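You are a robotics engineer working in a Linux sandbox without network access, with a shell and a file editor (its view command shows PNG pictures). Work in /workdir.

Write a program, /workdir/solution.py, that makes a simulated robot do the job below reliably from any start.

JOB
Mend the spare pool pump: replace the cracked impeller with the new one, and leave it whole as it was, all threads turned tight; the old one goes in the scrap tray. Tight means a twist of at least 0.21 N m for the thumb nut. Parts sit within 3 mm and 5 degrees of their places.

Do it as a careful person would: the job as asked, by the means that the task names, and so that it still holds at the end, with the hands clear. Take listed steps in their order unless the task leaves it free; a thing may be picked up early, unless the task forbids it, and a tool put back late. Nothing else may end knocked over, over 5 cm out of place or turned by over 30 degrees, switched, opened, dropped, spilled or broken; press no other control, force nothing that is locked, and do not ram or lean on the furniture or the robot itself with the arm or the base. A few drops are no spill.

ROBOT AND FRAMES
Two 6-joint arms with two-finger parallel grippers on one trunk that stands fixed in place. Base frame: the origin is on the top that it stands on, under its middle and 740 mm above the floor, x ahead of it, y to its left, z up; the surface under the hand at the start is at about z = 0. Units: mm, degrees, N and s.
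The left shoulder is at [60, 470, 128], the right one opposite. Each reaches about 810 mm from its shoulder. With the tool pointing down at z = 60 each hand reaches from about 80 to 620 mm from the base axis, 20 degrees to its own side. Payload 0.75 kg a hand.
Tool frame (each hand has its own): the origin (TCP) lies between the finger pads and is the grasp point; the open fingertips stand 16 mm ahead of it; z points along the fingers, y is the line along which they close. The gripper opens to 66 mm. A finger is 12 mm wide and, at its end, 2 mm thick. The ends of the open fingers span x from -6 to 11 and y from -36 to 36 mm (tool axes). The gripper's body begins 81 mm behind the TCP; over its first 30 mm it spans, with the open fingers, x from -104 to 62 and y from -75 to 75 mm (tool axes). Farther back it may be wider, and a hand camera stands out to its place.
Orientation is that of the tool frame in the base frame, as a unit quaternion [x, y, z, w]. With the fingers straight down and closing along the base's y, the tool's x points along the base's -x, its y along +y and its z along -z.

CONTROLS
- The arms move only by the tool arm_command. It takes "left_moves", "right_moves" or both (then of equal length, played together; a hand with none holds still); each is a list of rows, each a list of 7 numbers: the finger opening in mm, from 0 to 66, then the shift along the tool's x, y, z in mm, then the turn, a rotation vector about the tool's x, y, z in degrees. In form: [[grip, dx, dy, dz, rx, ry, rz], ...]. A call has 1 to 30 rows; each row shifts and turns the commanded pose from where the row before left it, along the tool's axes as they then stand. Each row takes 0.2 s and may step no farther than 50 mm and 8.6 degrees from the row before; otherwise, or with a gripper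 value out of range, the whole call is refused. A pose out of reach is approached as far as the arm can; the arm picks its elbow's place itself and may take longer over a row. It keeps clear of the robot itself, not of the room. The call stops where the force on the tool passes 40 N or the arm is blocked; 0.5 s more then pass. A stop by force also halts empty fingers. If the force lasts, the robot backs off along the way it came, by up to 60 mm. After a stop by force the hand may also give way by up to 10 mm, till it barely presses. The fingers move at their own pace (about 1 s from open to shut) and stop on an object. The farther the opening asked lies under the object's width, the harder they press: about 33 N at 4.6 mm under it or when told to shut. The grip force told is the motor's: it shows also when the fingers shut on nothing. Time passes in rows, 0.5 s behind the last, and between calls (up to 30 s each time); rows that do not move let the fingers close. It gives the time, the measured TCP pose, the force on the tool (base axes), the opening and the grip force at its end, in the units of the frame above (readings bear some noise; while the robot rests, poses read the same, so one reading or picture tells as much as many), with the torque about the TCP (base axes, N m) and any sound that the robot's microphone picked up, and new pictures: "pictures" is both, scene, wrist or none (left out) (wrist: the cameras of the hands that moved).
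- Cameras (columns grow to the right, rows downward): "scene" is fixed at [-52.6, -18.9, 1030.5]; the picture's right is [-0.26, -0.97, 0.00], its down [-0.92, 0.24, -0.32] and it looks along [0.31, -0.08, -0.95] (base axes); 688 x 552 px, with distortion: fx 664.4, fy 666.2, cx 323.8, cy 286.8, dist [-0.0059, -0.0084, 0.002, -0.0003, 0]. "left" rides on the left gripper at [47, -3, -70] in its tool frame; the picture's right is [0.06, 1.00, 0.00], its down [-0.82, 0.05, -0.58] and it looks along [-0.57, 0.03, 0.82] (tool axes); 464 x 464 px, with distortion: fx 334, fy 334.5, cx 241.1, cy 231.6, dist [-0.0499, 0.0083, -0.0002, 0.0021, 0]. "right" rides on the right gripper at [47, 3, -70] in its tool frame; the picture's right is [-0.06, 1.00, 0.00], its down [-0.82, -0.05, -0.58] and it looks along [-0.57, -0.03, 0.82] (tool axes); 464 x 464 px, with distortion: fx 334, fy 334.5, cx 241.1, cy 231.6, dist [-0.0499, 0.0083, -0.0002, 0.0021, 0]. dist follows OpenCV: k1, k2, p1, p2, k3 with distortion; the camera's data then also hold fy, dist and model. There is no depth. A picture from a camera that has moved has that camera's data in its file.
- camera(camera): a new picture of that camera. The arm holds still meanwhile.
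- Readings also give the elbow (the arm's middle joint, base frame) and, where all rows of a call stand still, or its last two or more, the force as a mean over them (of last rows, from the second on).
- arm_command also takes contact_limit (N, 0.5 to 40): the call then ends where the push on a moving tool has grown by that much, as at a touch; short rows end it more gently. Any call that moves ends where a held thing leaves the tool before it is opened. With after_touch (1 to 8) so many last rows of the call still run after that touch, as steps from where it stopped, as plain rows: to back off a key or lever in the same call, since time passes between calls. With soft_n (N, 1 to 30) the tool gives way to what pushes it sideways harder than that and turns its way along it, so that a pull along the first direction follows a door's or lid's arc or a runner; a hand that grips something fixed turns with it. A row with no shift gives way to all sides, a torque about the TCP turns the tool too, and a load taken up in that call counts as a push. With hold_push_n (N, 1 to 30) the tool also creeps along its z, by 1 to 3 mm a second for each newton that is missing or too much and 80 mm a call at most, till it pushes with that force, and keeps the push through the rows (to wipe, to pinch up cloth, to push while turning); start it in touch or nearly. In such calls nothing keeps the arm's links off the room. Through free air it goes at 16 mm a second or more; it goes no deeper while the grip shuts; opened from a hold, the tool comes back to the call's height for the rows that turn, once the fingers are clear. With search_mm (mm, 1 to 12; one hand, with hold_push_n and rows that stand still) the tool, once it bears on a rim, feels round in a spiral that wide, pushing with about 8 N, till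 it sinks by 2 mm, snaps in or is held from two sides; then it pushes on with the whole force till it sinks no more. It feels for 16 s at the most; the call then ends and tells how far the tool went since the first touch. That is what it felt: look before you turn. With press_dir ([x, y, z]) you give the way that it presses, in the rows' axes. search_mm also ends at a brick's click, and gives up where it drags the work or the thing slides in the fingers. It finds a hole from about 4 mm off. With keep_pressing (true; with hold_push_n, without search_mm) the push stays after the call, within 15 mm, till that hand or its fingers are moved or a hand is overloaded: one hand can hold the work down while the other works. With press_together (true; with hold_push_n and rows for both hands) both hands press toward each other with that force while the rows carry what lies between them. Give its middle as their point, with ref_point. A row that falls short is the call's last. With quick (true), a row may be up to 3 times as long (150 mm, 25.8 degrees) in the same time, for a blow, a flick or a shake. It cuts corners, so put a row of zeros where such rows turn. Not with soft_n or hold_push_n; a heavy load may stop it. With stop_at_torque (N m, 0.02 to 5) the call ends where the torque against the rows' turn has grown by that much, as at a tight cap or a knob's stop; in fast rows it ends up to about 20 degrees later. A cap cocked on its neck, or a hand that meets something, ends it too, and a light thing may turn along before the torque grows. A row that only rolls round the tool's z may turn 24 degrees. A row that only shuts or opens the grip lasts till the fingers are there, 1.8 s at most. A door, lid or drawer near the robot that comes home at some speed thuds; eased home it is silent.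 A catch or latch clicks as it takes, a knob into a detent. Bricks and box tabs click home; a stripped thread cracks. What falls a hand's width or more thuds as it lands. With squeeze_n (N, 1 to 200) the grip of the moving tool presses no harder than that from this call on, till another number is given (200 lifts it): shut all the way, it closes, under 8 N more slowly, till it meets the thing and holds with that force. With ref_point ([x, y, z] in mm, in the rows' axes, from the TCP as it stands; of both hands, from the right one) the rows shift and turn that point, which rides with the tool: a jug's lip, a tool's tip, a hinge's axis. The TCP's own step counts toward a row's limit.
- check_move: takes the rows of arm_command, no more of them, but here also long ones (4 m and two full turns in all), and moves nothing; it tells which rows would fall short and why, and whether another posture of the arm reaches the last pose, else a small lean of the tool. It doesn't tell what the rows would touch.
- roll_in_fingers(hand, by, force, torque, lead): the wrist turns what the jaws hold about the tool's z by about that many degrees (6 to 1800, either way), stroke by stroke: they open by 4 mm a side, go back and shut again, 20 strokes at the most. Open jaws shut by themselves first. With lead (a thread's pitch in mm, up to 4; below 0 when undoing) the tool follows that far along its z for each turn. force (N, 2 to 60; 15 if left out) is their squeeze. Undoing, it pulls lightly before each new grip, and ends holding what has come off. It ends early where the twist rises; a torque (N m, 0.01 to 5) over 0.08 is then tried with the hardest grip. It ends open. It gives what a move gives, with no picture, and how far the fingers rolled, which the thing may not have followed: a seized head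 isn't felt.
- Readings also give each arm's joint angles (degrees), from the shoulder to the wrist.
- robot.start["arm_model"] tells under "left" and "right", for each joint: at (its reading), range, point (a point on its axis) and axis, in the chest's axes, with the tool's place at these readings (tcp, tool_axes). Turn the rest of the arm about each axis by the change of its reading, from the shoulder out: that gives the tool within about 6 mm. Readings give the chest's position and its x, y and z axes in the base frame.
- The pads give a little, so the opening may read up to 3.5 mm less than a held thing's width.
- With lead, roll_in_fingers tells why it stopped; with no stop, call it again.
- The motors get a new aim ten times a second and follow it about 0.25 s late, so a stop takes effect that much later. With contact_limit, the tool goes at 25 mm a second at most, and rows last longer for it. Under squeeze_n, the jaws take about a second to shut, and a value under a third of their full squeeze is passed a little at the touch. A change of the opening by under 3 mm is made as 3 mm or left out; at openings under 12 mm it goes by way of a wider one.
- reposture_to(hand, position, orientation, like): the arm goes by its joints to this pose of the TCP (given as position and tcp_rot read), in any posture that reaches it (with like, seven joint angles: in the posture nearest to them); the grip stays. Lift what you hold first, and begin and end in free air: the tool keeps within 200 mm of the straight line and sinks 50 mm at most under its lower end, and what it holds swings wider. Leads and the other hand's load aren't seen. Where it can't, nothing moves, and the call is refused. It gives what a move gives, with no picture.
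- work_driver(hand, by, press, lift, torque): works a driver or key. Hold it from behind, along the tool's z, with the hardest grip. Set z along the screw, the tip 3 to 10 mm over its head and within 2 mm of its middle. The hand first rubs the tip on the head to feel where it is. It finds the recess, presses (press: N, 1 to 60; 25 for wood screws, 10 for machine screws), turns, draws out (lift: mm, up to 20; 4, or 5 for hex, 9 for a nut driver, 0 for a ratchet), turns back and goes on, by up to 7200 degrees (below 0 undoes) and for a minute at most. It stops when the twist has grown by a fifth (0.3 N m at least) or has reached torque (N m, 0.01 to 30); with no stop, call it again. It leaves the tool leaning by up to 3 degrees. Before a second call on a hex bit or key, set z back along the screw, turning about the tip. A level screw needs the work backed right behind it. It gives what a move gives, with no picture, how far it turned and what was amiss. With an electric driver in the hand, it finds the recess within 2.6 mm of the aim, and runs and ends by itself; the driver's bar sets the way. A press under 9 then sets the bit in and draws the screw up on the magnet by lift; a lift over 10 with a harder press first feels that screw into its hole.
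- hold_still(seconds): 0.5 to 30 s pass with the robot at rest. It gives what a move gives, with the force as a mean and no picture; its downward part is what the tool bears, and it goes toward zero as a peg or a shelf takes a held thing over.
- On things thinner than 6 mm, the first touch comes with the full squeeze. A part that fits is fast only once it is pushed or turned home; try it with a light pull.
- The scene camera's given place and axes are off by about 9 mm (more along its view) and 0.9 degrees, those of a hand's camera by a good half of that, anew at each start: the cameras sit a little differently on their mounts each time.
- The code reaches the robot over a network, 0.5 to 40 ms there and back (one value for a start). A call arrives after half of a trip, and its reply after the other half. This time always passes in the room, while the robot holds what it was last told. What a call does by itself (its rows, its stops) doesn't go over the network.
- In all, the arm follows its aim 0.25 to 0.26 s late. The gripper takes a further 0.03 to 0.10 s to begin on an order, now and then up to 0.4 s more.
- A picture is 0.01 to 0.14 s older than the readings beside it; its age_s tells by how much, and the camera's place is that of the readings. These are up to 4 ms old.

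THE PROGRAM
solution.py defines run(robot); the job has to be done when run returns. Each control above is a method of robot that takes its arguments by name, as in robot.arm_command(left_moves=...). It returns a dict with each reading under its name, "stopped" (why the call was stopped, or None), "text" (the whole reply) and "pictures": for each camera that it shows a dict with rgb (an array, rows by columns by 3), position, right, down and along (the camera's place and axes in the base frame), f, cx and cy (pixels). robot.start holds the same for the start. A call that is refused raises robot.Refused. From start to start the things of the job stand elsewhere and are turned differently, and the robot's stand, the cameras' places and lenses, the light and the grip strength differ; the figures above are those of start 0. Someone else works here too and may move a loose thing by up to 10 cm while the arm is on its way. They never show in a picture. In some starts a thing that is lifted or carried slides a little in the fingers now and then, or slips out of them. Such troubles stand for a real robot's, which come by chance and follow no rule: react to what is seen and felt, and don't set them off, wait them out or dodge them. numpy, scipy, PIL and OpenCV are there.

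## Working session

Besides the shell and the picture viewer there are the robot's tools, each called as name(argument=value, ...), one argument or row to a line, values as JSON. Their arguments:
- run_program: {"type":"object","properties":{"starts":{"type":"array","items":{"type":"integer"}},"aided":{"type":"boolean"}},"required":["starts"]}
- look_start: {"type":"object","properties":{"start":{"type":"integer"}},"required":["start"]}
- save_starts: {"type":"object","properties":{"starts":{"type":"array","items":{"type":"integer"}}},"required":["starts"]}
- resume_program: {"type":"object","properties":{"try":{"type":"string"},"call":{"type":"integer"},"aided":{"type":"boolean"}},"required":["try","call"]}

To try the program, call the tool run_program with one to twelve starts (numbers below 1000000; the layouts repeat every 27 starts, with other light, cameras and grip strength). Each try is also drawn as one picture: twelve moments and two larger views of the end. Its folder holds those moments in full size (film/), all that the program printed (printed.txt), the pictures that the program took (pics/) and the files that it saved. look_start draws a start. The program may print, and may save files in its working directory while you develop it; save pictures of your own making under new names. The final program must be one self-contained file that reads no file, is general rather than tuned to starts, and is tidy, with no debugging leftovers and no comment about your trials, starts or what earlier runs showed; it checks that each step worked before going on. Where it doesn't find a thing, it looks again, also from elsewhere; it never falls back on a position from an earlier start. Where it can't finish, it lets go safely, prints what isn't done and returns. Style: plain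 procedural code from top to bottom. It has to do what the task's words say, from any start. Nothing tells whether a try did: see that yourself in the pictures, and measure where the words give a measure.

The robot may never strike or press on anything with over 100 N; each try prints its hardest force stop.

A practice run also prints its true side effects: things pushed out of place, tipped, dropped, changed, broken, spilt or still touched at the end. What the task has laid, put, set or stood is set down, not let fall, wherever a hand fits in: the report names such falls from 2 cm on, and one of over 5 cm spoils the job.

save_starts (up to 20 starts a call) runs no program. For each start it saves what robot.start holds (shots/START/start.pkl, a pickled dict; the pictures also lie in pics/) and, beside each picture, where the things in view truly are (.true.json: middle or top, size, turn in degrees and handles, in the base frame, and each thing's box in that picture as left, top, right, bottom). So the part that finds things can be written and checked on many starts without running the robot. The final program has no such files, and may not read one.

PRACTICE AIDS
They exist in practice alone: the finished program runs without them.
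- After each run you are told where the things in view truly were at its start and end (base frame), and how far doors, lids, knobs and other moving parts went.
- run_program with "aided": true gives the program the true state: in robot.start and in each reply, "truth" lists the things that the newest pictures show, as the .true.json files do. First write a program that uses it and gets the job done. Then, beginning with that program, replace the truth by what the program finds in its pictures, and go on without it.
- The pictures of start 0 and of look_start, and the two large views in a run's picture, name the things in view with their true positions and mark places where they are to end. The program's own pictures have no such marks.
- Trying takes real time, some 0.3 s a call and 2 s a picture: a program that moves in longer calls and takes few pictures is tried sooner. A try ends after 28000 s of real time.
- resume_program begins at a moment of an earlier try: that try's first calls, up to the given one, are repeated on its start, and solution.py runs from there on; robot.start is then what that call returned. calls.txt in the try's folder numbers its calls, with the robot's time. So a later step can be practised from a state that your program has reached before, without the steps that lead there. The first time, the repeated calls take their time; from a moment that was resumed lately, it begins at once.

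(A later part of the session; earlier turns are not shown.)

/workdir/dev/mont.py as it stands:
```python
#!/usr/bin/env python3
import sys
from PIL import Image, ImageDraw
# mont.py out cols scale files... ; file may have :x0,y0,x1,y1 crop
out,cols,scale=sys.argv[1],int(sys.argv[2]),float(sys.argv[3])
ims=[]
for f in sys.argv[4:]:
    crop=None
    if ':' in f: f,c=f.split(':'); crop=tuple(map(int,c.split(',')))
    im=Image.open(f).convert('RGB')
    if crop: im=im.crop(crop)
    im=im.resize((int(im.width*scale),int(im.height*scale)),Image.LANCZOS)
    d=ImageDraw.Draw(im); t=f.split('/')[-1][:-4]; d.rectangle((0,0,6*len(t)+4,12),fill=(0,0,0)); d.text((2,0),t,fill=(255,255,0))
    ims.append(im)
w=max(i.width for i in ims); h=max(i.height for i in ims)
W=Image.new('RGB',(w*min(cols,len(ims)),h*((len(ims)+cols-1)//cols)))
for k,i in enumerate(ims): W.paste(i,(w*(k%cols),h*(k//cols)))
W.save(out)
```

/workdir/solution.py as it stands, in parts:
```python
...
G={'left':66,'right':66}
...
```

```bash
cd /workdir/runs; head -16 004_start3/printed.txt | cut -c1-150; head -14 004_start5/printed.txt | cut -c1-150; python3 -c "
import pickle
L=pickle.load(open('004_start3/log.pkl','rb'))['log']
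for l in L[:16]: print(l['r']['left_joint angles'],[ (k,v) for k,v in l['r'].items() if 'allow' in k])
"
```

```text
go right [ 300. -470.  340.] -> [ 298.8 -469.7  338.3] err [-1.2  0.3 -1.7] rot [ 0.    0.23 -0.11] F [-5.6, 0.8, -7.6] stop None t 0.8
go left [298.5 106.5 320. ] -> [300.1 110.8 321.2] err [1.6 4.3 1.2] rot [ 0.34 -0.11 -0.23] F [-6.5, 10.2, -9.2] stop None t 2.1
go left [323.5 116.5 290. ] -> [326.5 114.4 284.7] err [ 3.  -2.1 -5.3] rot [0.8  0.23 0.23] F [7.9, -12.8, 6.9] stop None t 3.8
go left [310.2   74.36 320.  ] -> [316.4  77.  316.4] err [ 6.2   2.64 -3.6 ] rot [-1.16 -1.16 -4.25] F [-5.9, 10.1, -10.9] stop None t 6.1
go left [322.92  98.09 290.  ] -> [329.3  99.4 279.9] err [  6.38   1.31 -10.1 ] rot [ 0.69  0.13 -3.75] F [8.1, -13.0, 6.8] stop None t 8.0
go left [339.82  57.26 320.  ] -> [338.7  78.4 300.5] err [ -1.12  21.14 -19.5 ] rot [ -0.48  -0.86 -22.1 ] F [-3.4, 6.5, -6.7] stop None t 9.9
go left [334.31  83.62 290.  ] -> [340.8 103.7 267.9] err [  6.49  20.08 -22.1 ] rot [  0.31  -0.19 -21.69] F [8.9, -12.2, 6.2] stop None t 11.6
go left [298.5 106.5 320. ] -> [315.1 137.2 296.3] err [ 16.6  30.7 -23.7] rot [  0.23  -0.12 -21.79] F [7.4, -10.2, 7.1] stop None t 15.1
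go left [323.5 116.5 290. ] -> [341.  141.3 276.1] err [ 17.5  24.8 -13.9] rot [ -0.58  -0.81 -21.9 ] F [1.1, -1.8, 4.5] stop None t 16.9
go left [310.2  138.64 320.  ] -> [336.5 162.4 291.2] err [ 26.3   23.76 -28.8 ] rot [  0.67   0.49 -21.49] F [1.0, -2.3, -4.6] stop None t 19.4
go left [335.78 130.23 290.  ] -> [352.9 150.4 272.7] err [ 17.12  20.17 -17.3 ] rot [ -0.31  -0.5  -21.69] F [-4.3, 2.7, -1.2] stop None t 21.1
go left [339.82 155.74 320.  ] -> [368.2 171.1 299. ] err [ 28.38  15.36 -21.  ] rot [ -0.22  -0.26 -21.61] F [-3.5, 3.7, -3.2] stop None t 23.5
go left [354.01 132.86 290.  ] -> [375.8 147.1 274.2] err [ 21.79  14.24 -15.8 ] rot [ -0.27  -0.68 -22.02] F [-0.7, 4.0, 0.6] stop None t 25.2
go left [373.5 149.8 320. ] -> [397.8 152.  302.6] err [ 24.3   2.2 -17.4] rot [ -0.33  -0.59 -21.46] F [-10.2, 9.6, -9.6] stop None t 27.5
go left [369.66 123.15 290.  ] -> [389.3 127.5 266.3] err [ 19.64   4.35 -23.7 ] rot [  0.24   0.27 -21.93] F [12.1, -12.1, 6.5] stop None t 29.1
go left [391.8 131.5 320. ] -> [403.  127.2 293.8] err [ 11.2  -4.3 -26.2] rot [ -0.24  -0.42 -14.94] F [-4.3, 1.5, -1.9] stop None t 31.4
go right [ 300. -470.  340.] -> [ 300.1 -472.1  338.8] err [ 0.1 -2.1 -1.2] rot [ 0.46  0.46 -0.11] F [5.7, 0.6, 6.5] stop None t 2.8
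go left [298.5 -35.5 320. ] -> [314.5  68.3 317.3] err [ 16.  103.8  -2.7] rot [-3.32 -2.87 -0.23] F [1.9, -3.0, -4.1] stop stopped in row 17 (left ha
go left [323.5 -25.5 290. ] -> [337.9  77.8 288.9] err [ 14.4 103.3  -1.1] rot [-3.44 -2.87  0.  ] F [10.0, -15.3, 8.3] stop None t 8.8
go left [310.2  -67.64 320.  ] -> [335.9  55.4 311.3] err [ 25.7  123.04  -8.7 ] rot [ -5.67  -5.99 -20.34] F [-6.7, 9.7, -14.6] stop None t 10.9
go left [322.92 -43.91 290.  ] -> [351.2  73.9 271.5] err [ 28.28 117.81 -18.5 ] rot [ -2.8   -3.1  -20.16] F [10.5, -14.1, 8.6] stop None t 12.5
go left [339.82 -84.74 320.  ] -> [351.9  59.6 296.3] err [ 12.08 144.34 -23.7 ] rot [ -3.41  -5.61 -42.83] F [-5.8, 8.9, -7.0] stop None t 14.4
go left [334.31 -58.38 290.  ] -> [367.1  77.8 254.6] err [ 32.79 136.18 -35.4 ] rot [ -2.32  -3.63 -42.64] F [10.5, -14.5, 6.6] stop None t 16.0
go left [298.5 -35.5 320. ] -> [353.2 119.8 282.9] err [ 54.7 155.3 -37.1] rot [ -2.7   -3.99 -42.47] F [10.0, -11.9, 6.5] stop None t 19.5
go left [323.5 -25.5 290. ] -> [374.5 113.6 260.2] err [ 51.  139.1 -29.8] rot [ -2.81  -4.22 -42.57] F [-9.4, 9.4, -7.2] stop None t 21.1
go left [310.2   -3.36 320.  ] -> [381.9 137.3 278.3] err [ 71.7  140.66 -41.7 ] rot [ -2.62  -3.42 -42.6 ] F [-2.5, 0.8, -5.2] stop None t 23.4
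go left [335.78 -11.77 290.  ] -> [397.7 118.1 261.1] err [ 61.92 129.87 -28.9 ] rot [ -3.08  -4.   -42.67] F [-9.4, 10.8, -7.7] stop None t 25.0
go left [339.82  13.74 320.  ] -> [414.2 132.1 292. ] err [ 74.38 118.36 -28.  ] rot [ -3.09  -4.6  -42.53] F [-12.4, 10.6, -10.5] stop None t 27.3
go left [354.01  -9.14 290.  ] -> [415.3 105.1 268. ] err [ 61.29 114.24 -22.  ] rot [ -3.2   -5.28 -42.62] F [3.8, -1.9, 4.5] stop None t 29.0
go left [373.5   7.8 320. ] -> [420.6 103.1 278.3] err [ 47.1  95.3 -41.7] rot [ -4.24  -4.17 -19.09] F [-7.4, 6.5, -6.1] stop None t 30.9
[56.4, 21.7, 0.0, 41.3, -0.3, 117.1, 56.0] [("left joints allow a turn about the tool's z of", [230.0, -110.0])]
[53.3, 20.9, 0.0, 50.3, -0.3, 109.6, 53.3] [("left joints allow a turn about the tool's z of", [220.0, -120.0])]
[57.0, 35.3, 0.0, 18.2, -0.3, 124.6, 92.6] [("left joints allow a turn about the tool's z of", [260.0, -80.0])]
[54.1, 24.3, 0.0, 45.6, -0.2, 110.5, 90.1] [("left joints allow a turn about the tool's z of", [260.0, -80.0])]
[54.7, 38.6, 0.0, 15.2, -0.3, 124.6, 112.4] [("left joints allow a turn about the tool's z of", [280.0, -60.0])]
[52.6, 23.4, 0.0, 50.0, -0.3, 106.9, 110.8] [("left joints allow a turn about the tool's z of", [280.0, -60.0])]
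[52.6, 14.8, 0.0, 57.1, -0.1, 108.3, 30.6] [("left joints allow a turn about the tool's z of", [200.0, -140.0])]
[49.5, 15.8, 0.0, 59.8, -0.1, 103.6, 27.6] [("left joints allow a turn about the tool's z of", [200.0, -140.0])]
[48.1, 13.5, 0.0, 59.7, -0.1, 107.4, -13.7] [("left joints allow a turn about the tool's z of", [160.0, -190.0])]
[47.5, 16.2, 0.0, 59.8, -0.1, 103.3, -14.3] [("left joints allow a turn about the tool's z of", [160.0, -190.0])]
[44.2, 17.3, 0.0, 52.7, -0.1, 109.6, -57.7] [("left joints allow a turn about the tool's z of", [110.0, -230.0])]
[45.7, 20.7, 0.0, 52.6, -0.1, 105.9, -56.4] [("left joints allow a turn about the tool's z of", [110.0, -230.0])]
[43.3, 28.8, 0.0, 33.4, -0.1, 117.3, -98.4] [("left joints allow a turn about the tool's z of", [70.0, -270.0])]
[46.2, 27.9, 0.0, 42.6, -0.1, 109.8, -95.8] [("left joints allow a turn about the tool's z of", [80.0, -270.0])]
[45.0, 41.2, 0.0, 12.2, -0.1, 126.1, -120.4] [("left joints allow a turn about the tool's z of", [50.0, -290.0])]
[47.9, 29.8, 0.0, 41.2, -0.2, 109.5, -117.9] [("left joints allow a turn about the tool's z of", [50.0, -290.0])]
```

```bash
cd /workdir; cat > dev/kin.py <<'EOF'
import numpy as np, cv2, pickle
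from scipy.spatial.transform import Rotation as Rot
from scipy.optimize import least_squares
np.set_printoptions(precision=2, suppress=True, linewidth=200)
def rv(R): return Rot.from_matrix(R).as_rotvec(degrees=True)
def rm(w): return Rot.from_rotvec(w,degrees=True).as_matrix()
def Kd(p): return np.array([[p['f'],0,p['cx']],[0,p['fy'],p['cy']],[0,0,1.]]),np.array(p['dist'],float)
def camR(p):
    M=np.array([p['right'],p['down'],p['along']]).T
    u,s,vt=np.linalg.svd(M); return u@vt
def proj(p,X,C=None,R=None):
    C=np.array(p['position']) if C is None else C; R=camR(p) if R is None else R
    K,d=Kd(p); Xc=(np.atleast_2d(X)-C)@R
    return cv2.projectPoints(Xc,np.zeros(3),np.zeros(3),K,d)[0][:,0]
def holes(rgb):
    f=rgb.astype(np.float32); red=(f[...,0]-np.maximum(f[...,1],f[...,2]))
    rel=red/(f[...,0]+20)
    m=((rel>0.4)&(red>40)).astype(np.uint8)
    cs,hier=cv2.findContours(m,cv2.RETR_CCOMP,cv2.CHAIN_APPROX_NONE)
    out=[]
    for c,h in zip(cs,hier[0] if hier is not None else []):
        if h[3]>=0 and cv2.contourArea(c)>20 and cv2.contourArea(cs[h[3]])>500:
            mk=np.zeros(m.shape,np.uint8); cv2.drawContours(mk,[c],-1,1,-1); mk2=cv2.dilate(mk,np.ones((5,5),np.uint8))
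            ring=(cv2.dilate(mk2,np.ones((3,3),np.uint8))>0)&(mk2==0)
            top=np.median(red[ring]); w=np.clip((top*0.85-red)/(top*0.35),0,1)*mk2
            ys,xs=np.nonzero(w); ww=w[ys,xs]; out.append([xs@ww/ww.sum(),ys@ww/ww.sum(),ww.sum()])
    return np.array(out)
EOF
cat > dev/an1.py <<'EOF'
import sys; sys.path.insert(0,'/workdir/dev')
from kin import *
D=pickle.load(open(sys.argv[1]+'/log.pkl','rb'))
c=np.mean([t['centre'] for t in D['start']['truth'] if t['name']=='thumb nut'],0)
N=np.array([[c[0]+a*45.25,c[1]+b*45.25,211] for a in(-1,1) for b in(-1,1)])
for l in D['log']:
    r=l['r']; h=l['h']; p=r['pictures'][h]; H=holes(p['rgb'])
    if len(H)<4: print('n',len(H)); continue
    uv=proj(p,N); d=np.linalg.norm(uv[:,None]-H[None,:,:2],axis=2); j=d.argmin(1)
    C0=np.array(p['position']);R0=camR(p)
    s=least_squares(lambda x:(proj(p,N,C0+x[:3],rm(x[3:])@R0)-H[j,:2]).ravel(),np.zeros(6))
    T=np.array(r[h+'_position']); dT=C0+s.x[:3]+rm(s.x[3:])@(T-C0)-T
    print(np.array(r[h+'_joint angles']),'dC',s.x[:3],'dTCP',dT,'dR',s.x[3:],'res %.2f'%np.abs(s.fun).max())
EOF
python3 dev/an1.py runs/004_start3 | grep -v '^n'; echo; python3 dev/an1.py runs/004_start8 | grep -v '^n'
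```

```text
[ 56.4  21.7   0.   41.3  -0.3 117.1  56. ] dC [0.37 3.8  2.73] dTCP [0.02 4.1  2.51] dR [ 1.09  0.33 -1.27] res 0.06
[ 53.3  20.9   0.   50.3  -0.3 109.6  53.3] dC [0.26 3.6  3.1 ] dTCP [-0.14  3.92  2.85] dR [ 1.19  0.41 -1.4 ] res 0.02
[ 49.5  15.8   0.   59.8  -0.1 103.6  27.6] dC [1.07 4.83 3.45] dTCP [-0.01  5.36  2.64] dR [ 1.39  0.55 -1.51] res 0.18
[ 45.7  20.7   0.   52.6  -0.1 105.9 -56.4] dC [5.49 3.37 4.07] dTCP [4.39 6.   2.47] dR [ 1.98 -0.03 -1.41] res 0.11
[ 46.2  27.9   0.   42.6  -0.1 109.8 -95.8] dC [  88.45  -53.03 -122.63] dTCP [ 39.54 -21.75 -59.79] dR [51.25 62.82  8.63] res 39.07
[ 46.8  19.8   0.   55.5  -0.1 103.9 -48.6] dC [5.42 4.01 3.86] dTCP [4.19 6.45 2.27] dR [ 1.94  0.13 -1.3 ] res 0.33
[ 51.1  15.5   0.   61.5  -0.2 101.9  35.8] dC [-1.37  3.18  2.91] dTCP [-1.43  4.35  2.7 ] dR [ 1.7  -0.12 -1.11] res 0.56
[ 47.   33.4   0.   33.4   9.8 125.1  36.1] dC [1.97 3.6  4.13] dTCP [0.58 4.2  3.62] dR [ 0.89  0.9  -1.36] res 0.15
[ 50.2  20.8   0.   55.    1.6 106.5  35.7] dC [0.61 3.99 3.46] dTCP [-0.19  4.57  2.93] dR [ 1.35  0.46 -1.54] res 0.31

[ 53.5  24.5   0.   41.7   0.2 115.   53.5] dC [ 1.29  6.27 -1.96] dTCP [-0.34  4.43 -3.08] dR [-3.28  1.19  2.84] res 0.27
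[ 52.3  25.1   0.   44.2   0.2 111.8  73.5] dC [ -5.43  83.66 -74.7 ] dTCP [  9.45  24.91 -54.1 ] dR [-37.33 -16.03 -18.76] res 61.88
[ 53.5  38.6   0.   14.3   0.1 126.8  95. ] dC [-2.03  6.56 -0.89] dTCP [-4.21  4.05 -3.  ] dR [-2.98  0.8   2.14] res 0.07
[  45.7   42.2    0.    14.7    0.1  123.3 -112. ] dC [-0.7   0.6  -5.39] dTCP [-0.46 -7.34 -2.73] dR [-4.66  0.91  3.15] res 0.80
[ 47.2  39.2   0.   27.7  12.6 125.1  45.3] dC [ 2.44  8.27 -2.57] dTCP [ 0.49  5.14 -3.08] dR [-3.06  1.46  2.79] res 0.31
```

```bash
cd /workdir; cat > dev/base1.py <<'EOF'
import numpy as np, cv2, pickle, time
from scipy.spatial.transform import Rotation as Rot
from scipy.optimize import least_squares
np.set_printoptions(precision=2, suppress=True, linewidth=200)
S={}; CMD={}; LOG=[]; G={'left':66,'right':66}
DOWN=np.diag([-1.,1.,-1.])
def Rz(a):
    c,s=np.cos(np.radians(a)),np.sin(np.radians(a)); return np.array([[c,-s,0],[s,c,0],[0,0,1.]])
def Ry(a):
    c,s=np.cos(np.radians(a)),np.sin(np.radians(a)); return np.array([[c,0,s],[0,1.,0],[-s,0,c]])
def Rx(a):
    c,s=np.cos(np.radians(a)),np.sin(np.radians(a)); return np.array([[1.,0,0],[0,c,-s],[0,s,c]])
def rv(R): return Rot.from_matrix(R).as_rotvec(degrees=True)
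def rm(w): return Rot.from_rotvec(w,degrees=True).as_matrix()
SH={'left':np.array([60,470,128.]),'right':np.array([60,-470,128.])}
SG={'left':np.array([-1,1,1,-1,1,-1.]),'right':np.ones(6)}
L1,L2,L3,BEND=305.94,300.,200.,11.31
LO=np.array([-175,-104,2,-175,-105,-175.]);HI=np.array([175,70,178,175,126,175.])
def fk(h,q):
    a=np.asarray(q)*SG[h]; B=Rz(a[0]); F=B@Ry(a[1]+a[2]); R=F@Rz(a[3])@Ry(a[4])@Rz(a[5])
    return SH[h]+L1*(B@Ry(a[1]+BEND))[:,2]+L2*F[:,2]+L3*R[:,2],R
def ik(h,p,R):
    w=np.asarray(p)-L3*R[:,2]-SH[h]; d=np.linalg.norm(w)
    c=(d*d-L1*L1-L2*L2)/(2*L1*L2)
    if abs(c)>1: return None
    e=np.arccos(c); a0=np.degrees(np.arctan2(w[1],w[0]))
    up=np.degrees(np.arctan2(np.hypot(w[0],w[1]),w[2])-np.arctan2(L2*np.sin(e),L1+L2*c))
    a1=up-BEND; a2=np.degrees(e)+BEND
    W=(Rz(a0)@Ry(a1+a2)).T@R
    return np.array([a0,a1,a2,*np.degrees([np.arctan2(W[1,2],W[0,2]),np.arccos(np.clip(W[2,2],-1,1)),np.arctan2(W[2,1],-W[2,0])])])*SG[h]
def ok(q): return q is not None and np.all(q>LO+2) and np.all(q<HI-2) and q[2]>25
def upd(r):
    S.update(r); return r
def pose(h): return np.array(S[h+'_position'],float), Rot.from_quat(S[h+'_tcp_rot']).as_matrix()
def joints(h): return np.delete(np.array(S[h+'_joint angles'],float),2)
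def play(robot,h,poses,**kw):
    if h not in CMD: CMD[h]=pose(h)
    p0,R0=CMD[h]; rows=[]
    for p,R in poses:
        rows.append([float(v) for v in (G[h],*(R0.T@(p-p0)),*rv(R0.T@R))]); p0,R0=p,R
    for i in range(0,len(rows),30):
        r=upd(robot.arm_command(**{h+'_moves':rows[i:i+30]},**kw))
        if r['stopped']:
            print('STOP',r['stopped']); CMD[h]=pose(h); return r
    CMD[h]=(p0,R0); return r
def jpath(h,q0,q1,step=25,ang=8):
    n=1
    while True:
        P=[fk(h,q0+(q1-q0)*i/n) for i in range(n+1)]
        if all(np.linalg.norm(b[0]-a[0])<=step and np.linalg.norm(rv(a[1].T@b[1]))<=ang for a,b in zip(P,P[1:])): return P[1:]
        n+=1
def goq(robot,h,q,**kw):
    if h not in CMD: CMD[h]=pose(h)
    return play(robot,h,jpath(h,ik(h,*CMD[h]),q),**kw)
def go(robot,h,p,R,**kw):
    q=ik(h,p,R)
    if not ok(q): print('unreach',p,q); return None
    return goq(robot,h,q,**kw)
def snap(robot,h,tag=''):
    r=play(robot,h,[CMD[h]],pictures='wrist')
    LOG.append(dict(tag=tag,h=h,cmd=CMD[h],r={k:v for k,v in r.items() if k not in('text',)}))
    return r
def dump(robot):
    pickle.dump(dict(log=LOG,start=robot.start),open('log.pkl','wb'))
def facing(h,p,tilt=0,roll=0):
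    az=np.degrees(np.arctan2(*(np.asarray(p)-SH[h])[1::-1]))
    return Rz(az+roll)@Ry(-tilt)@DOWN
EOF
python3 - <<'EOF'
import sys; sys.path.insert(0,'/workdir/dev')
from base1 import *
L=pickle.load(open('/workdir/runs/004_start8/log.pkl','rb'))['log']
for l in L[::4]:
    upd(l['r'])
    for h in ('left','right')[:1+(l is L[0])]:
        p,R=fk(h,joints(h)); P,Q=pose(h); print(p-P,rv(R@Q.T),ik(h,P,Q)-joints(h))
EOF
cat dev/base1.py > solution.py; cat >> solution.py <<'EOF'
def run(robot):
    upd(robot.start)
    h='left'
    p=np.array([300,250,250.]); q0=ik(h,p,facing(h,p,10,0)); print(q0)
    t=time.time()
    goq(robot,h,q0)
    def show(tag):
        print(tag,'cmd-meas',ik(h,*CMD[h])-joints(h),'dp',CMD[h][0]-pose(h)[0],'F',S[h+'_ft_force'],S[h+'_torque'],'t',S['time'])
    for s in (1,-1,1,-1):
        for k in (4,):
            goq(robot,h,q0+s*k); show('%+d'%(s*k))
    play(robot,h,[CMD[h]]*5); show('rest')
    for k in range(12):
        goq(robot,h,q0-4+0.25*(k+1)); show('creep')
    for s in (1,-1):
        goq(robot,h,q0+s*4)
        amp=np.array([.6,.6,.8,.8,.8,.8])
        goq(robot,h,q0); show('plain')
        play(robot,h,[fk(h,q0+amp*a*-s) for a in (2,-1.8,1.6,-1.4,1.2,-1.1,1,-1,0.9,-.8,0)]); show('dither')
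    p=np.array([400,100,260.]); q0=ik(h,p,facing(h,p,20,0)); print(q0)
    for s in (1,-1,1,-1):
        goq(robot,h,q0+s*3); show('far %+d'%(s*3))
    print('real',time.time()-t)
EOF
```

```text
[ 0.17 -0.19 -0.62] [ 0.07  0.   -0.  ] [-0.01 -0.02 -0.11  0.04  0.07  0.02]
[0.42 0.18 0.08] [-0.08 -0.01  0.17] [-0.12 -0.08  0.09  0.09 -0.    0.09]Traceback (most recent call last):
  File "<stdin>", line 7, in <module>
TypeError: unsupported operand type(s) for -: 'NoneType' and 'float'
```

run_program(
  starts=[4],
)

```text
start 4: the program crashed; ended at 22 s after 21 calls; force stops 0; side effects: none; picture: runs/005_start4/film.png
truly, at the start (base frame, mm): new impeller middle [203.0, 17.0, 16.0], turned -28.0 degrees; pump housing middle [370.0, 71.0, 181.0], turned -90.0 degrees; thumb nut middle [338.0, 116.0, 202.0], turned -90.0 degrees; thumb nut middle [429.0, 116.0, 202.0], turned -90.0 degrees; thumb nut middle [338.0, 25.0, 202.0], turned -90.0 degrees; thumb nut middle [429.0, 25.0, 202.0], turned -90.0 degrees; spare scrap top [363.0, -279.0, 4.0], turned -90.0 degrees; scrap tray middle [363.0, -279.0, 15.0], turned -90.0 degrees
truly, at the end (base frame, mm): new impeller middle [203.0, 17.0, 16.0], turned -28.0 degrees; pump housing middle [370.0, 71.0, 181.0], turned -90.0 degrees; thumb nut middle [338.0, 116.0, 202.0], turned -90.0 degrees; thumb nut middle [429.0, 116.0, 202.0], turned -90.0 degrees; thumb nut middle [338.0, 25.0, 202.0], turned -90.0 degrees; thumb nut middle [429.0, 25.0, 202.0], turned -90.0 degrees; spare scrap top [363.0, -279.0, 4.0], turned -90.0 degrees; scrap tray middle [363.0, -279.0, 15.0], turned -90.0 degrees
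 0.13, 0.09] t 10.6
creep cmd-meas [-0.34 -0.72  0.31  0.95 -0.24 -0.35] dp [-1.73 -0.13  1.95] F [3.1, -0.3, 0.6] [-0.05, -0.1, -0.12] t 11.3
creep cmd-meas [-0.19 -0.47  0.46  0.6  -0.19 -0.2 ] dp [-1.66  0.04 -0.4 ] F [3.2, -0.3, 2.5] [-0.12, -0.01, -0.05] t 12.2
creep cmd-meas [ 0.06 -0.22  0.51  0.45 -0.04 -0.05] dp [-1.72 -0.45 -2.41] F [2.2, -1.7, 3.4] [0.02, 0.0, 0.07] t 12.9
creep cmd-meas [-0.49  0.03  0.36  0.9   0.01 -0.5 ] dp [-0.62 -0.21 -3.  ] F [0.4, -0.1, 2.4] [-0.06, -0.06, -0.02] t 13.6
creep cmd-meas [-0.24 -0.02  0.51  0.95 -0.14 -0.25] dp [-1.76 -1.13 -3.77] F [0.8, -0.3, 3.8] [0.1, -0.05, -0.09] t 14.4
creep cmd-meas [0.01 0.03 0.26 0.5  0.01 0.  ] dp [-1.13 -1.22 -2.  ] F [0.5, -0.5, 2.3] [-0.01, -0.11, 0.1] t 15.1
creep cmd-meas [-0.04  0.08  0.31  0.55  0.06  0.05] dp [-1.33 -1.18 -2.31] F [0.8, -0.3, 3.0] [0.05, -0.12, -0.07] t 15.8
creep cmd-meas [ 0.11 -0.17  0.56  0.7  -0.49  0.2 ] dp [-2.06 -2.7  -2.29] F [-0.2, 1.3, 0.7] [0.03, -0.13, -0.06] t 16.6
creep cmd-meas [ 0.06  0.08  0.51  0.75 -0.34 -0.05] dp [-1.53 -2.28 -3.55] F [0.9, 0.9, 3.9] [-0.02, -0.13, -0.08] t 17.3
creep cmd-meas [-0.09  0.13  0.26  0.9  -0.09 -0.2 ] dp [-1.32 -2.33 -2.27] F [2.3, 0.2, 3.3] [0.16, 0.04, -0.06] t 18.1
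creep cmd-meas [ 0.06  0.08  0.41  0.75 -0.14  0.05] dp [-2.25 -2.25 -3.47] F [1.6, 0.4, 3.5] [0.1, -0.05, 0.01] t 18.8
creep cmd-meas [-0.09 -0.07  0.56  0.8  -0.39 -0.1 ] dp [-1.3  -1.63 -2.73] F [1.5, 1.6, 2.0] [-0.03, -0.06, -0.08] t 19.5
plain cmd-meas [-0.49 -0.97  0.06  0.3  -0.89 -0.3 ] dp [2.  0.3 5.7] F [-0.2, -0.5, -3.6] [-0.01, 0.12, 0.06] t 22.0
Traceback (most recent call last):
  File "solution.py", line 86, in run
    play(robot,h,[fk(h,q0+amp*a*-s) for a in (2,-1.8,1.6,-1.4,1.2,-1.1,1,-1,0.9,-.8,0)]); show('dither')
    ~~~~^^^^^^^^^^^^^^^^^^^^^^^^^^^^^^^^^^^^^^^^^^^^^^^^^^^^^^^^^^^^^^^^^^^^^^^^^^^^^^^^
  File "solution.py", line 42, in play
    r=upd(robot.arm_command(**{h+'_moves':rows[i:i+30]},**kw))
          ~~~~~~~~~~~~~~~~~^^^^^^^^^^^^^^^^^^^^^^^^^^^^^^^^^^
Refused: row 2 steps farther than a row can; nothing moved
```

```bash
cd /workdir; head -9 runs/005_start4/printed.txt | cut -c1-170; python3 - <<'EOF'
import sys; sys.path.insert(0,'/workdir/dev')
import base1 as B
from base1 import *
L=[l for s in (3,5,8) for l in pickle.load(open(f'/workdir/runs/004_start{s}/log.pkl','rb'))['log']]
def f(x):
    B.L1,B.L2,B.L3,B.BEND=x[:4]; B.SH['left'][2]=x[4]
    o=[]
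    for l in L:
        upd(l['r']); o.append(fk('left',joints('left'))[0]-pose('left')[0])
    return np.ravel(o)
x0=[305.94,300,200,11.31,128]; print(f(x0).reshape(-1,3).mean(0),f(x0).std())
s=least_squares(f,x0); print(s.x,s.fun.std())
EOF
```

```text
[ 42.51 -12.97 100.46  -0.    82.51   0.  ]
+4 cmd-meas [ 0.01  0.13  0.56  0.9  -0.19  0.2 ] dp [-2.86 -1.47 -3.5 ] F [1.4, -0.6, 2.6] [-0.02, -0.11, -0.14] t 3.9
-4 cmd-meas [-0.49 -1.07 -0.14  0.4  -0.49 -0.4 ] dp [0.57 1.73 7.81] F [-0.8, -0.8, -3.2] [0.01, 0.14, 0.07] t 5.6
+4 cmd-meas [0.21 0.03 0.46 0.8  0.11 0.  ] dp [-3.76 -1.27 -2.7 ] F [0.2, 0.3, 2.4] [0.0, -0.12, -0.09] t 7.3
-4 cmd-meas [-0.59 -0.97 -0.04  0.5  -0.69 -0.6 ] dp [0.97 1.63 6.81] F [0.7, -0.7, -2.7] [-0.04, 0.12, 0.05] t 9.1
rest cmd-meas [-0.59 -0.97  0.06  0.5  -0.69 -0.6 ] dp [0.57 1.53 5.91] F [0.4, -2.8, -2.7] [0.01, 0.13, 0.09] t 10.6
creep cmd-meas [-0.34 -0.72  0.31  0.95 -0.24 -0.35] dp [-1.73 -0.13  1.95] F [3.1, -0.3, 0.6] [-0.05, -0.1, -0.12] t 11.3
creep cmd-meas [-0.19 -0.47  0.46  0.6  -0.19 -0.2 ] dp [-1.66  0.04 -0.4 ] F [3.2, -0.3, 2.5] [-0.12, -0.01, -0.05] t 12.2
creep cmd-meas [ 0.06 -0.22  0.51  0.45 -0.04 -0.05] dp [-1.72 -0.45 -2.41] F [2.2, -1.7, 3.4] [0.02, 0.0, 0.07] t 12.9
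[ 0.22 -0.31 -0.49] 0.39962406446141546
[305.79 299.98 199.63  11.25 128.05] 0.2571422190126375
```

```bash
cd /workdir; P=runs/003_start3/pics; dev/mont.py pics/m.png 3 4 $P/034_left.png:60,140,180,260 $P/034_left.png:310,140,430,260 $P/043_left.png:180,150,300,270 shots/4/pics/000_left.png:60,140,180,260 shots/4/pics/000_left.png:310,140,430,260 shots/9/pics/000_left.png:60,140,180,260; python3 -c "
import pickle
for s in range(0,27,3):
    d=pickle.load(open(f'shots/{s}/start.pkl','rb'))['pictures']['left']; print({k:d[k] for k in ('f','fy','cx','cy','dist')},d['rgb'].shape)
"
```

```text
{'f': 334.0, 'fy': 334.5, 'cx': 241.1, 'cy': 231.6, 'dist': array([-0.0499,  0.0083, -0.0002,  0.0021,  0.    ])} (464, 464, 3)
{'f': 334.0, 'fy': 334.5, 'cx': 241.1, 'cy': 231.6, 'dist': array([-0.0499,  0.0083, -0.0002,  0.0021,  0.    ])} (464, 464, 3)
{'f': 334.0, 'fy': 334.5, 'cx': 241.1, 'cy': 231.6, 'dist': array([-0.0499,  0.0083, -0.0002,  0.0021,  0.    ])} (464, 464, 3)
{'f': 334.0, 'fy': 334.5, 'cx': 241.1, 'cy': 231.6, 'dist': array([-0.0499,  0.0083, -0.0002,  0.0021,  0.    ])} (464, 464, 3)
{'f': 334.0, 'fy': 334.5, 'cx': 241.1, 'cy': 231.6, 'dist': array([-0.0499,  0.0083, -0.0002,  0.0021,  0.    ])} (464, 464, 3)
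{'f': 334.0, 'fy': 334.5, 'cx': 241.1, 'cy': 231.6, 'dist': array([-0.0499,  0.0083, -0.0002,  0.0021,  0.    ])} (464, 464, 3)
{'f': 334.0, 'fy': 334.5, 'cx': 241.1, 'cy': 231.6, 'dist': array([-0.0499,  0.0083, -0.0002,  0.0021,  0.    ])} (464, 464, 3)
{'f': 334.0, 'fy': 334.5, 'cx': 241.1, 'cy': 231.6, 'dist': array([-0.0499,  0.0083, -0.0002,  0.0021,  0.    ])} (464, 464, 3)
{'f': 334.0, 'fy': 334.5, 'cx': 241.1, 'cy': 231.6, 'dist': array([-0.0499,  0.0083, -0.0002,  0.0021,  0.    ])} (464, 464, 3)
```

View /workdir/pics/m.png

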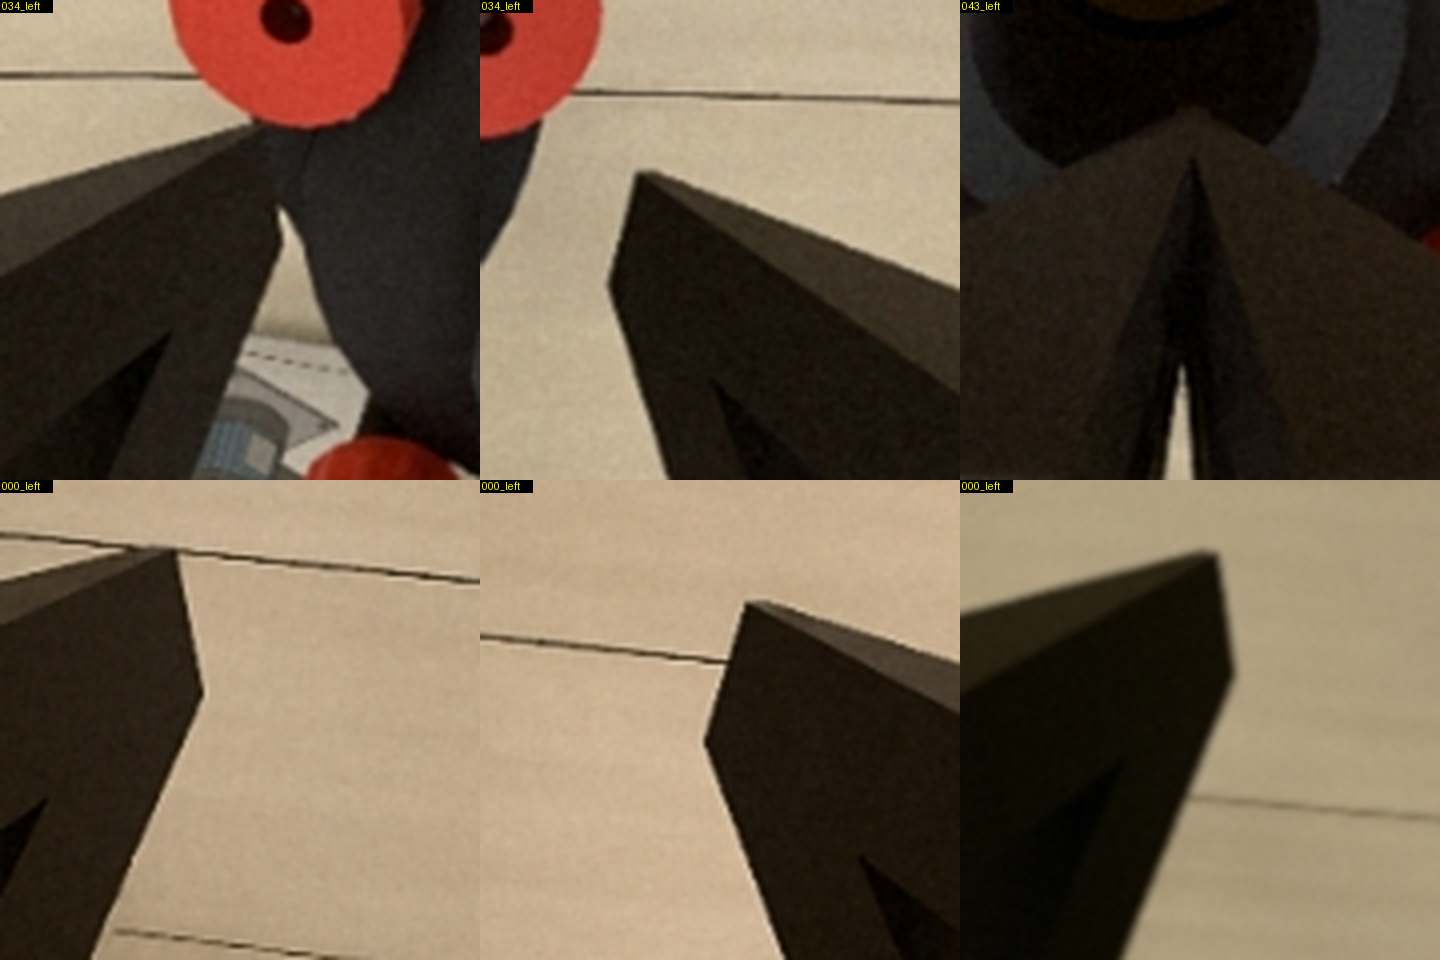

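```bash
cd /workdir; sed -i 's/^L1,L2,L3,BEND=.*/L1,L2,L3,BEND=305.8,300.,199.65,11.25/' dev/base1.py; cat >> dev/base1.py <<'EOF'
def repost(robot,h,p,R):
    r=upd(robot.reposture_to(hand=h,position=[float(v) for v in p],orientation=[float(v) for v in Rot.from_matrix(R).as_quat()]))
    CMD[h]=(np.array(p,float),R); return r
def report(h,tag):
    q=ik(h,*CMD[h])
    print(tag,'cmd-meas',q-joints(h) if q is not None else None,'dp',CMD[h][0]-pose(h)[0],'F',S[h+'_ft_force'],S[h+'_torque'],'t',S['time'])
EOF
cat dev/base1.py > solution.py; cat >> solution.py <<'EOF'
def run(robot):
    upd(robot.start); t0=time.time()
    c=np.mean([t['centre'] for t in robot.start['truth'] if t['name']=='thumb nut'],0)
    rng=np.random.default_rng(1)
    for h,s in (('left',1),('right',-1)):
        p=np.array([280,s*470,300.]); repost(robot,h,p,DOWN); report(h,'repost')
    for h,s in (('left',1),('right',-1)):
        home=np.array([280,s*470,300.])
        if h=='right' and c[1]>50: continue
        p=np.array([200,s*280,130.]); go(robot,h,p+[0,0,150],facing(h,p,0,s*60));go(robot,h,p,facing(h,p,0,s*60))
        for g in (66,45,25,66):
            G[h]=g; play(robot,h,[CMD[h]]); snap(robot,h,'grip')
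        go(robot,h,p+[0,0,170],facing(h,p,0,0))
        n=0
        for it in range(5000):
            roll=rng.uniform(-150,150) if n%2 else rng.uniform(-50,50); tilt=rng.uniform(-5,25)
            R=facing(h,c,tilt,0)@Rz(roll)
            view=R@np.array([-0.57,0,0.82]); up=R@np.array([0.82,0,0.58])
            dist=rng.uniform(150,210)
            C=np.array([c[0],c[1],211])-dist*(view+up*rng.uniform(0.15,0.3))+rng.normal(size=3)*8
            p=C-R@np.array([47,0,-70.])
            q=ik(h,p,R)
            if not ok(q) or p[2]<265: continue
            P=jpath(h,ik(h,*CMD[h]),q)
            if min(x[0][2] for x in P)<262: continue
            goq(robot,h,q); report(h,'pose'); snap(robot,h,'pump'); n+=1
            if n>=20: break
        q=ik(h,*CMD[h]); p=SH[h]+Rz(q[0]*SG[h][0])@[280,0,200]; go(robot,h,p,facing(h,p,10)); go(robot,h,home,DOWN)
    dump(robot); print('real',time.time()-t0)
EOF
```

```text
(no output)
```

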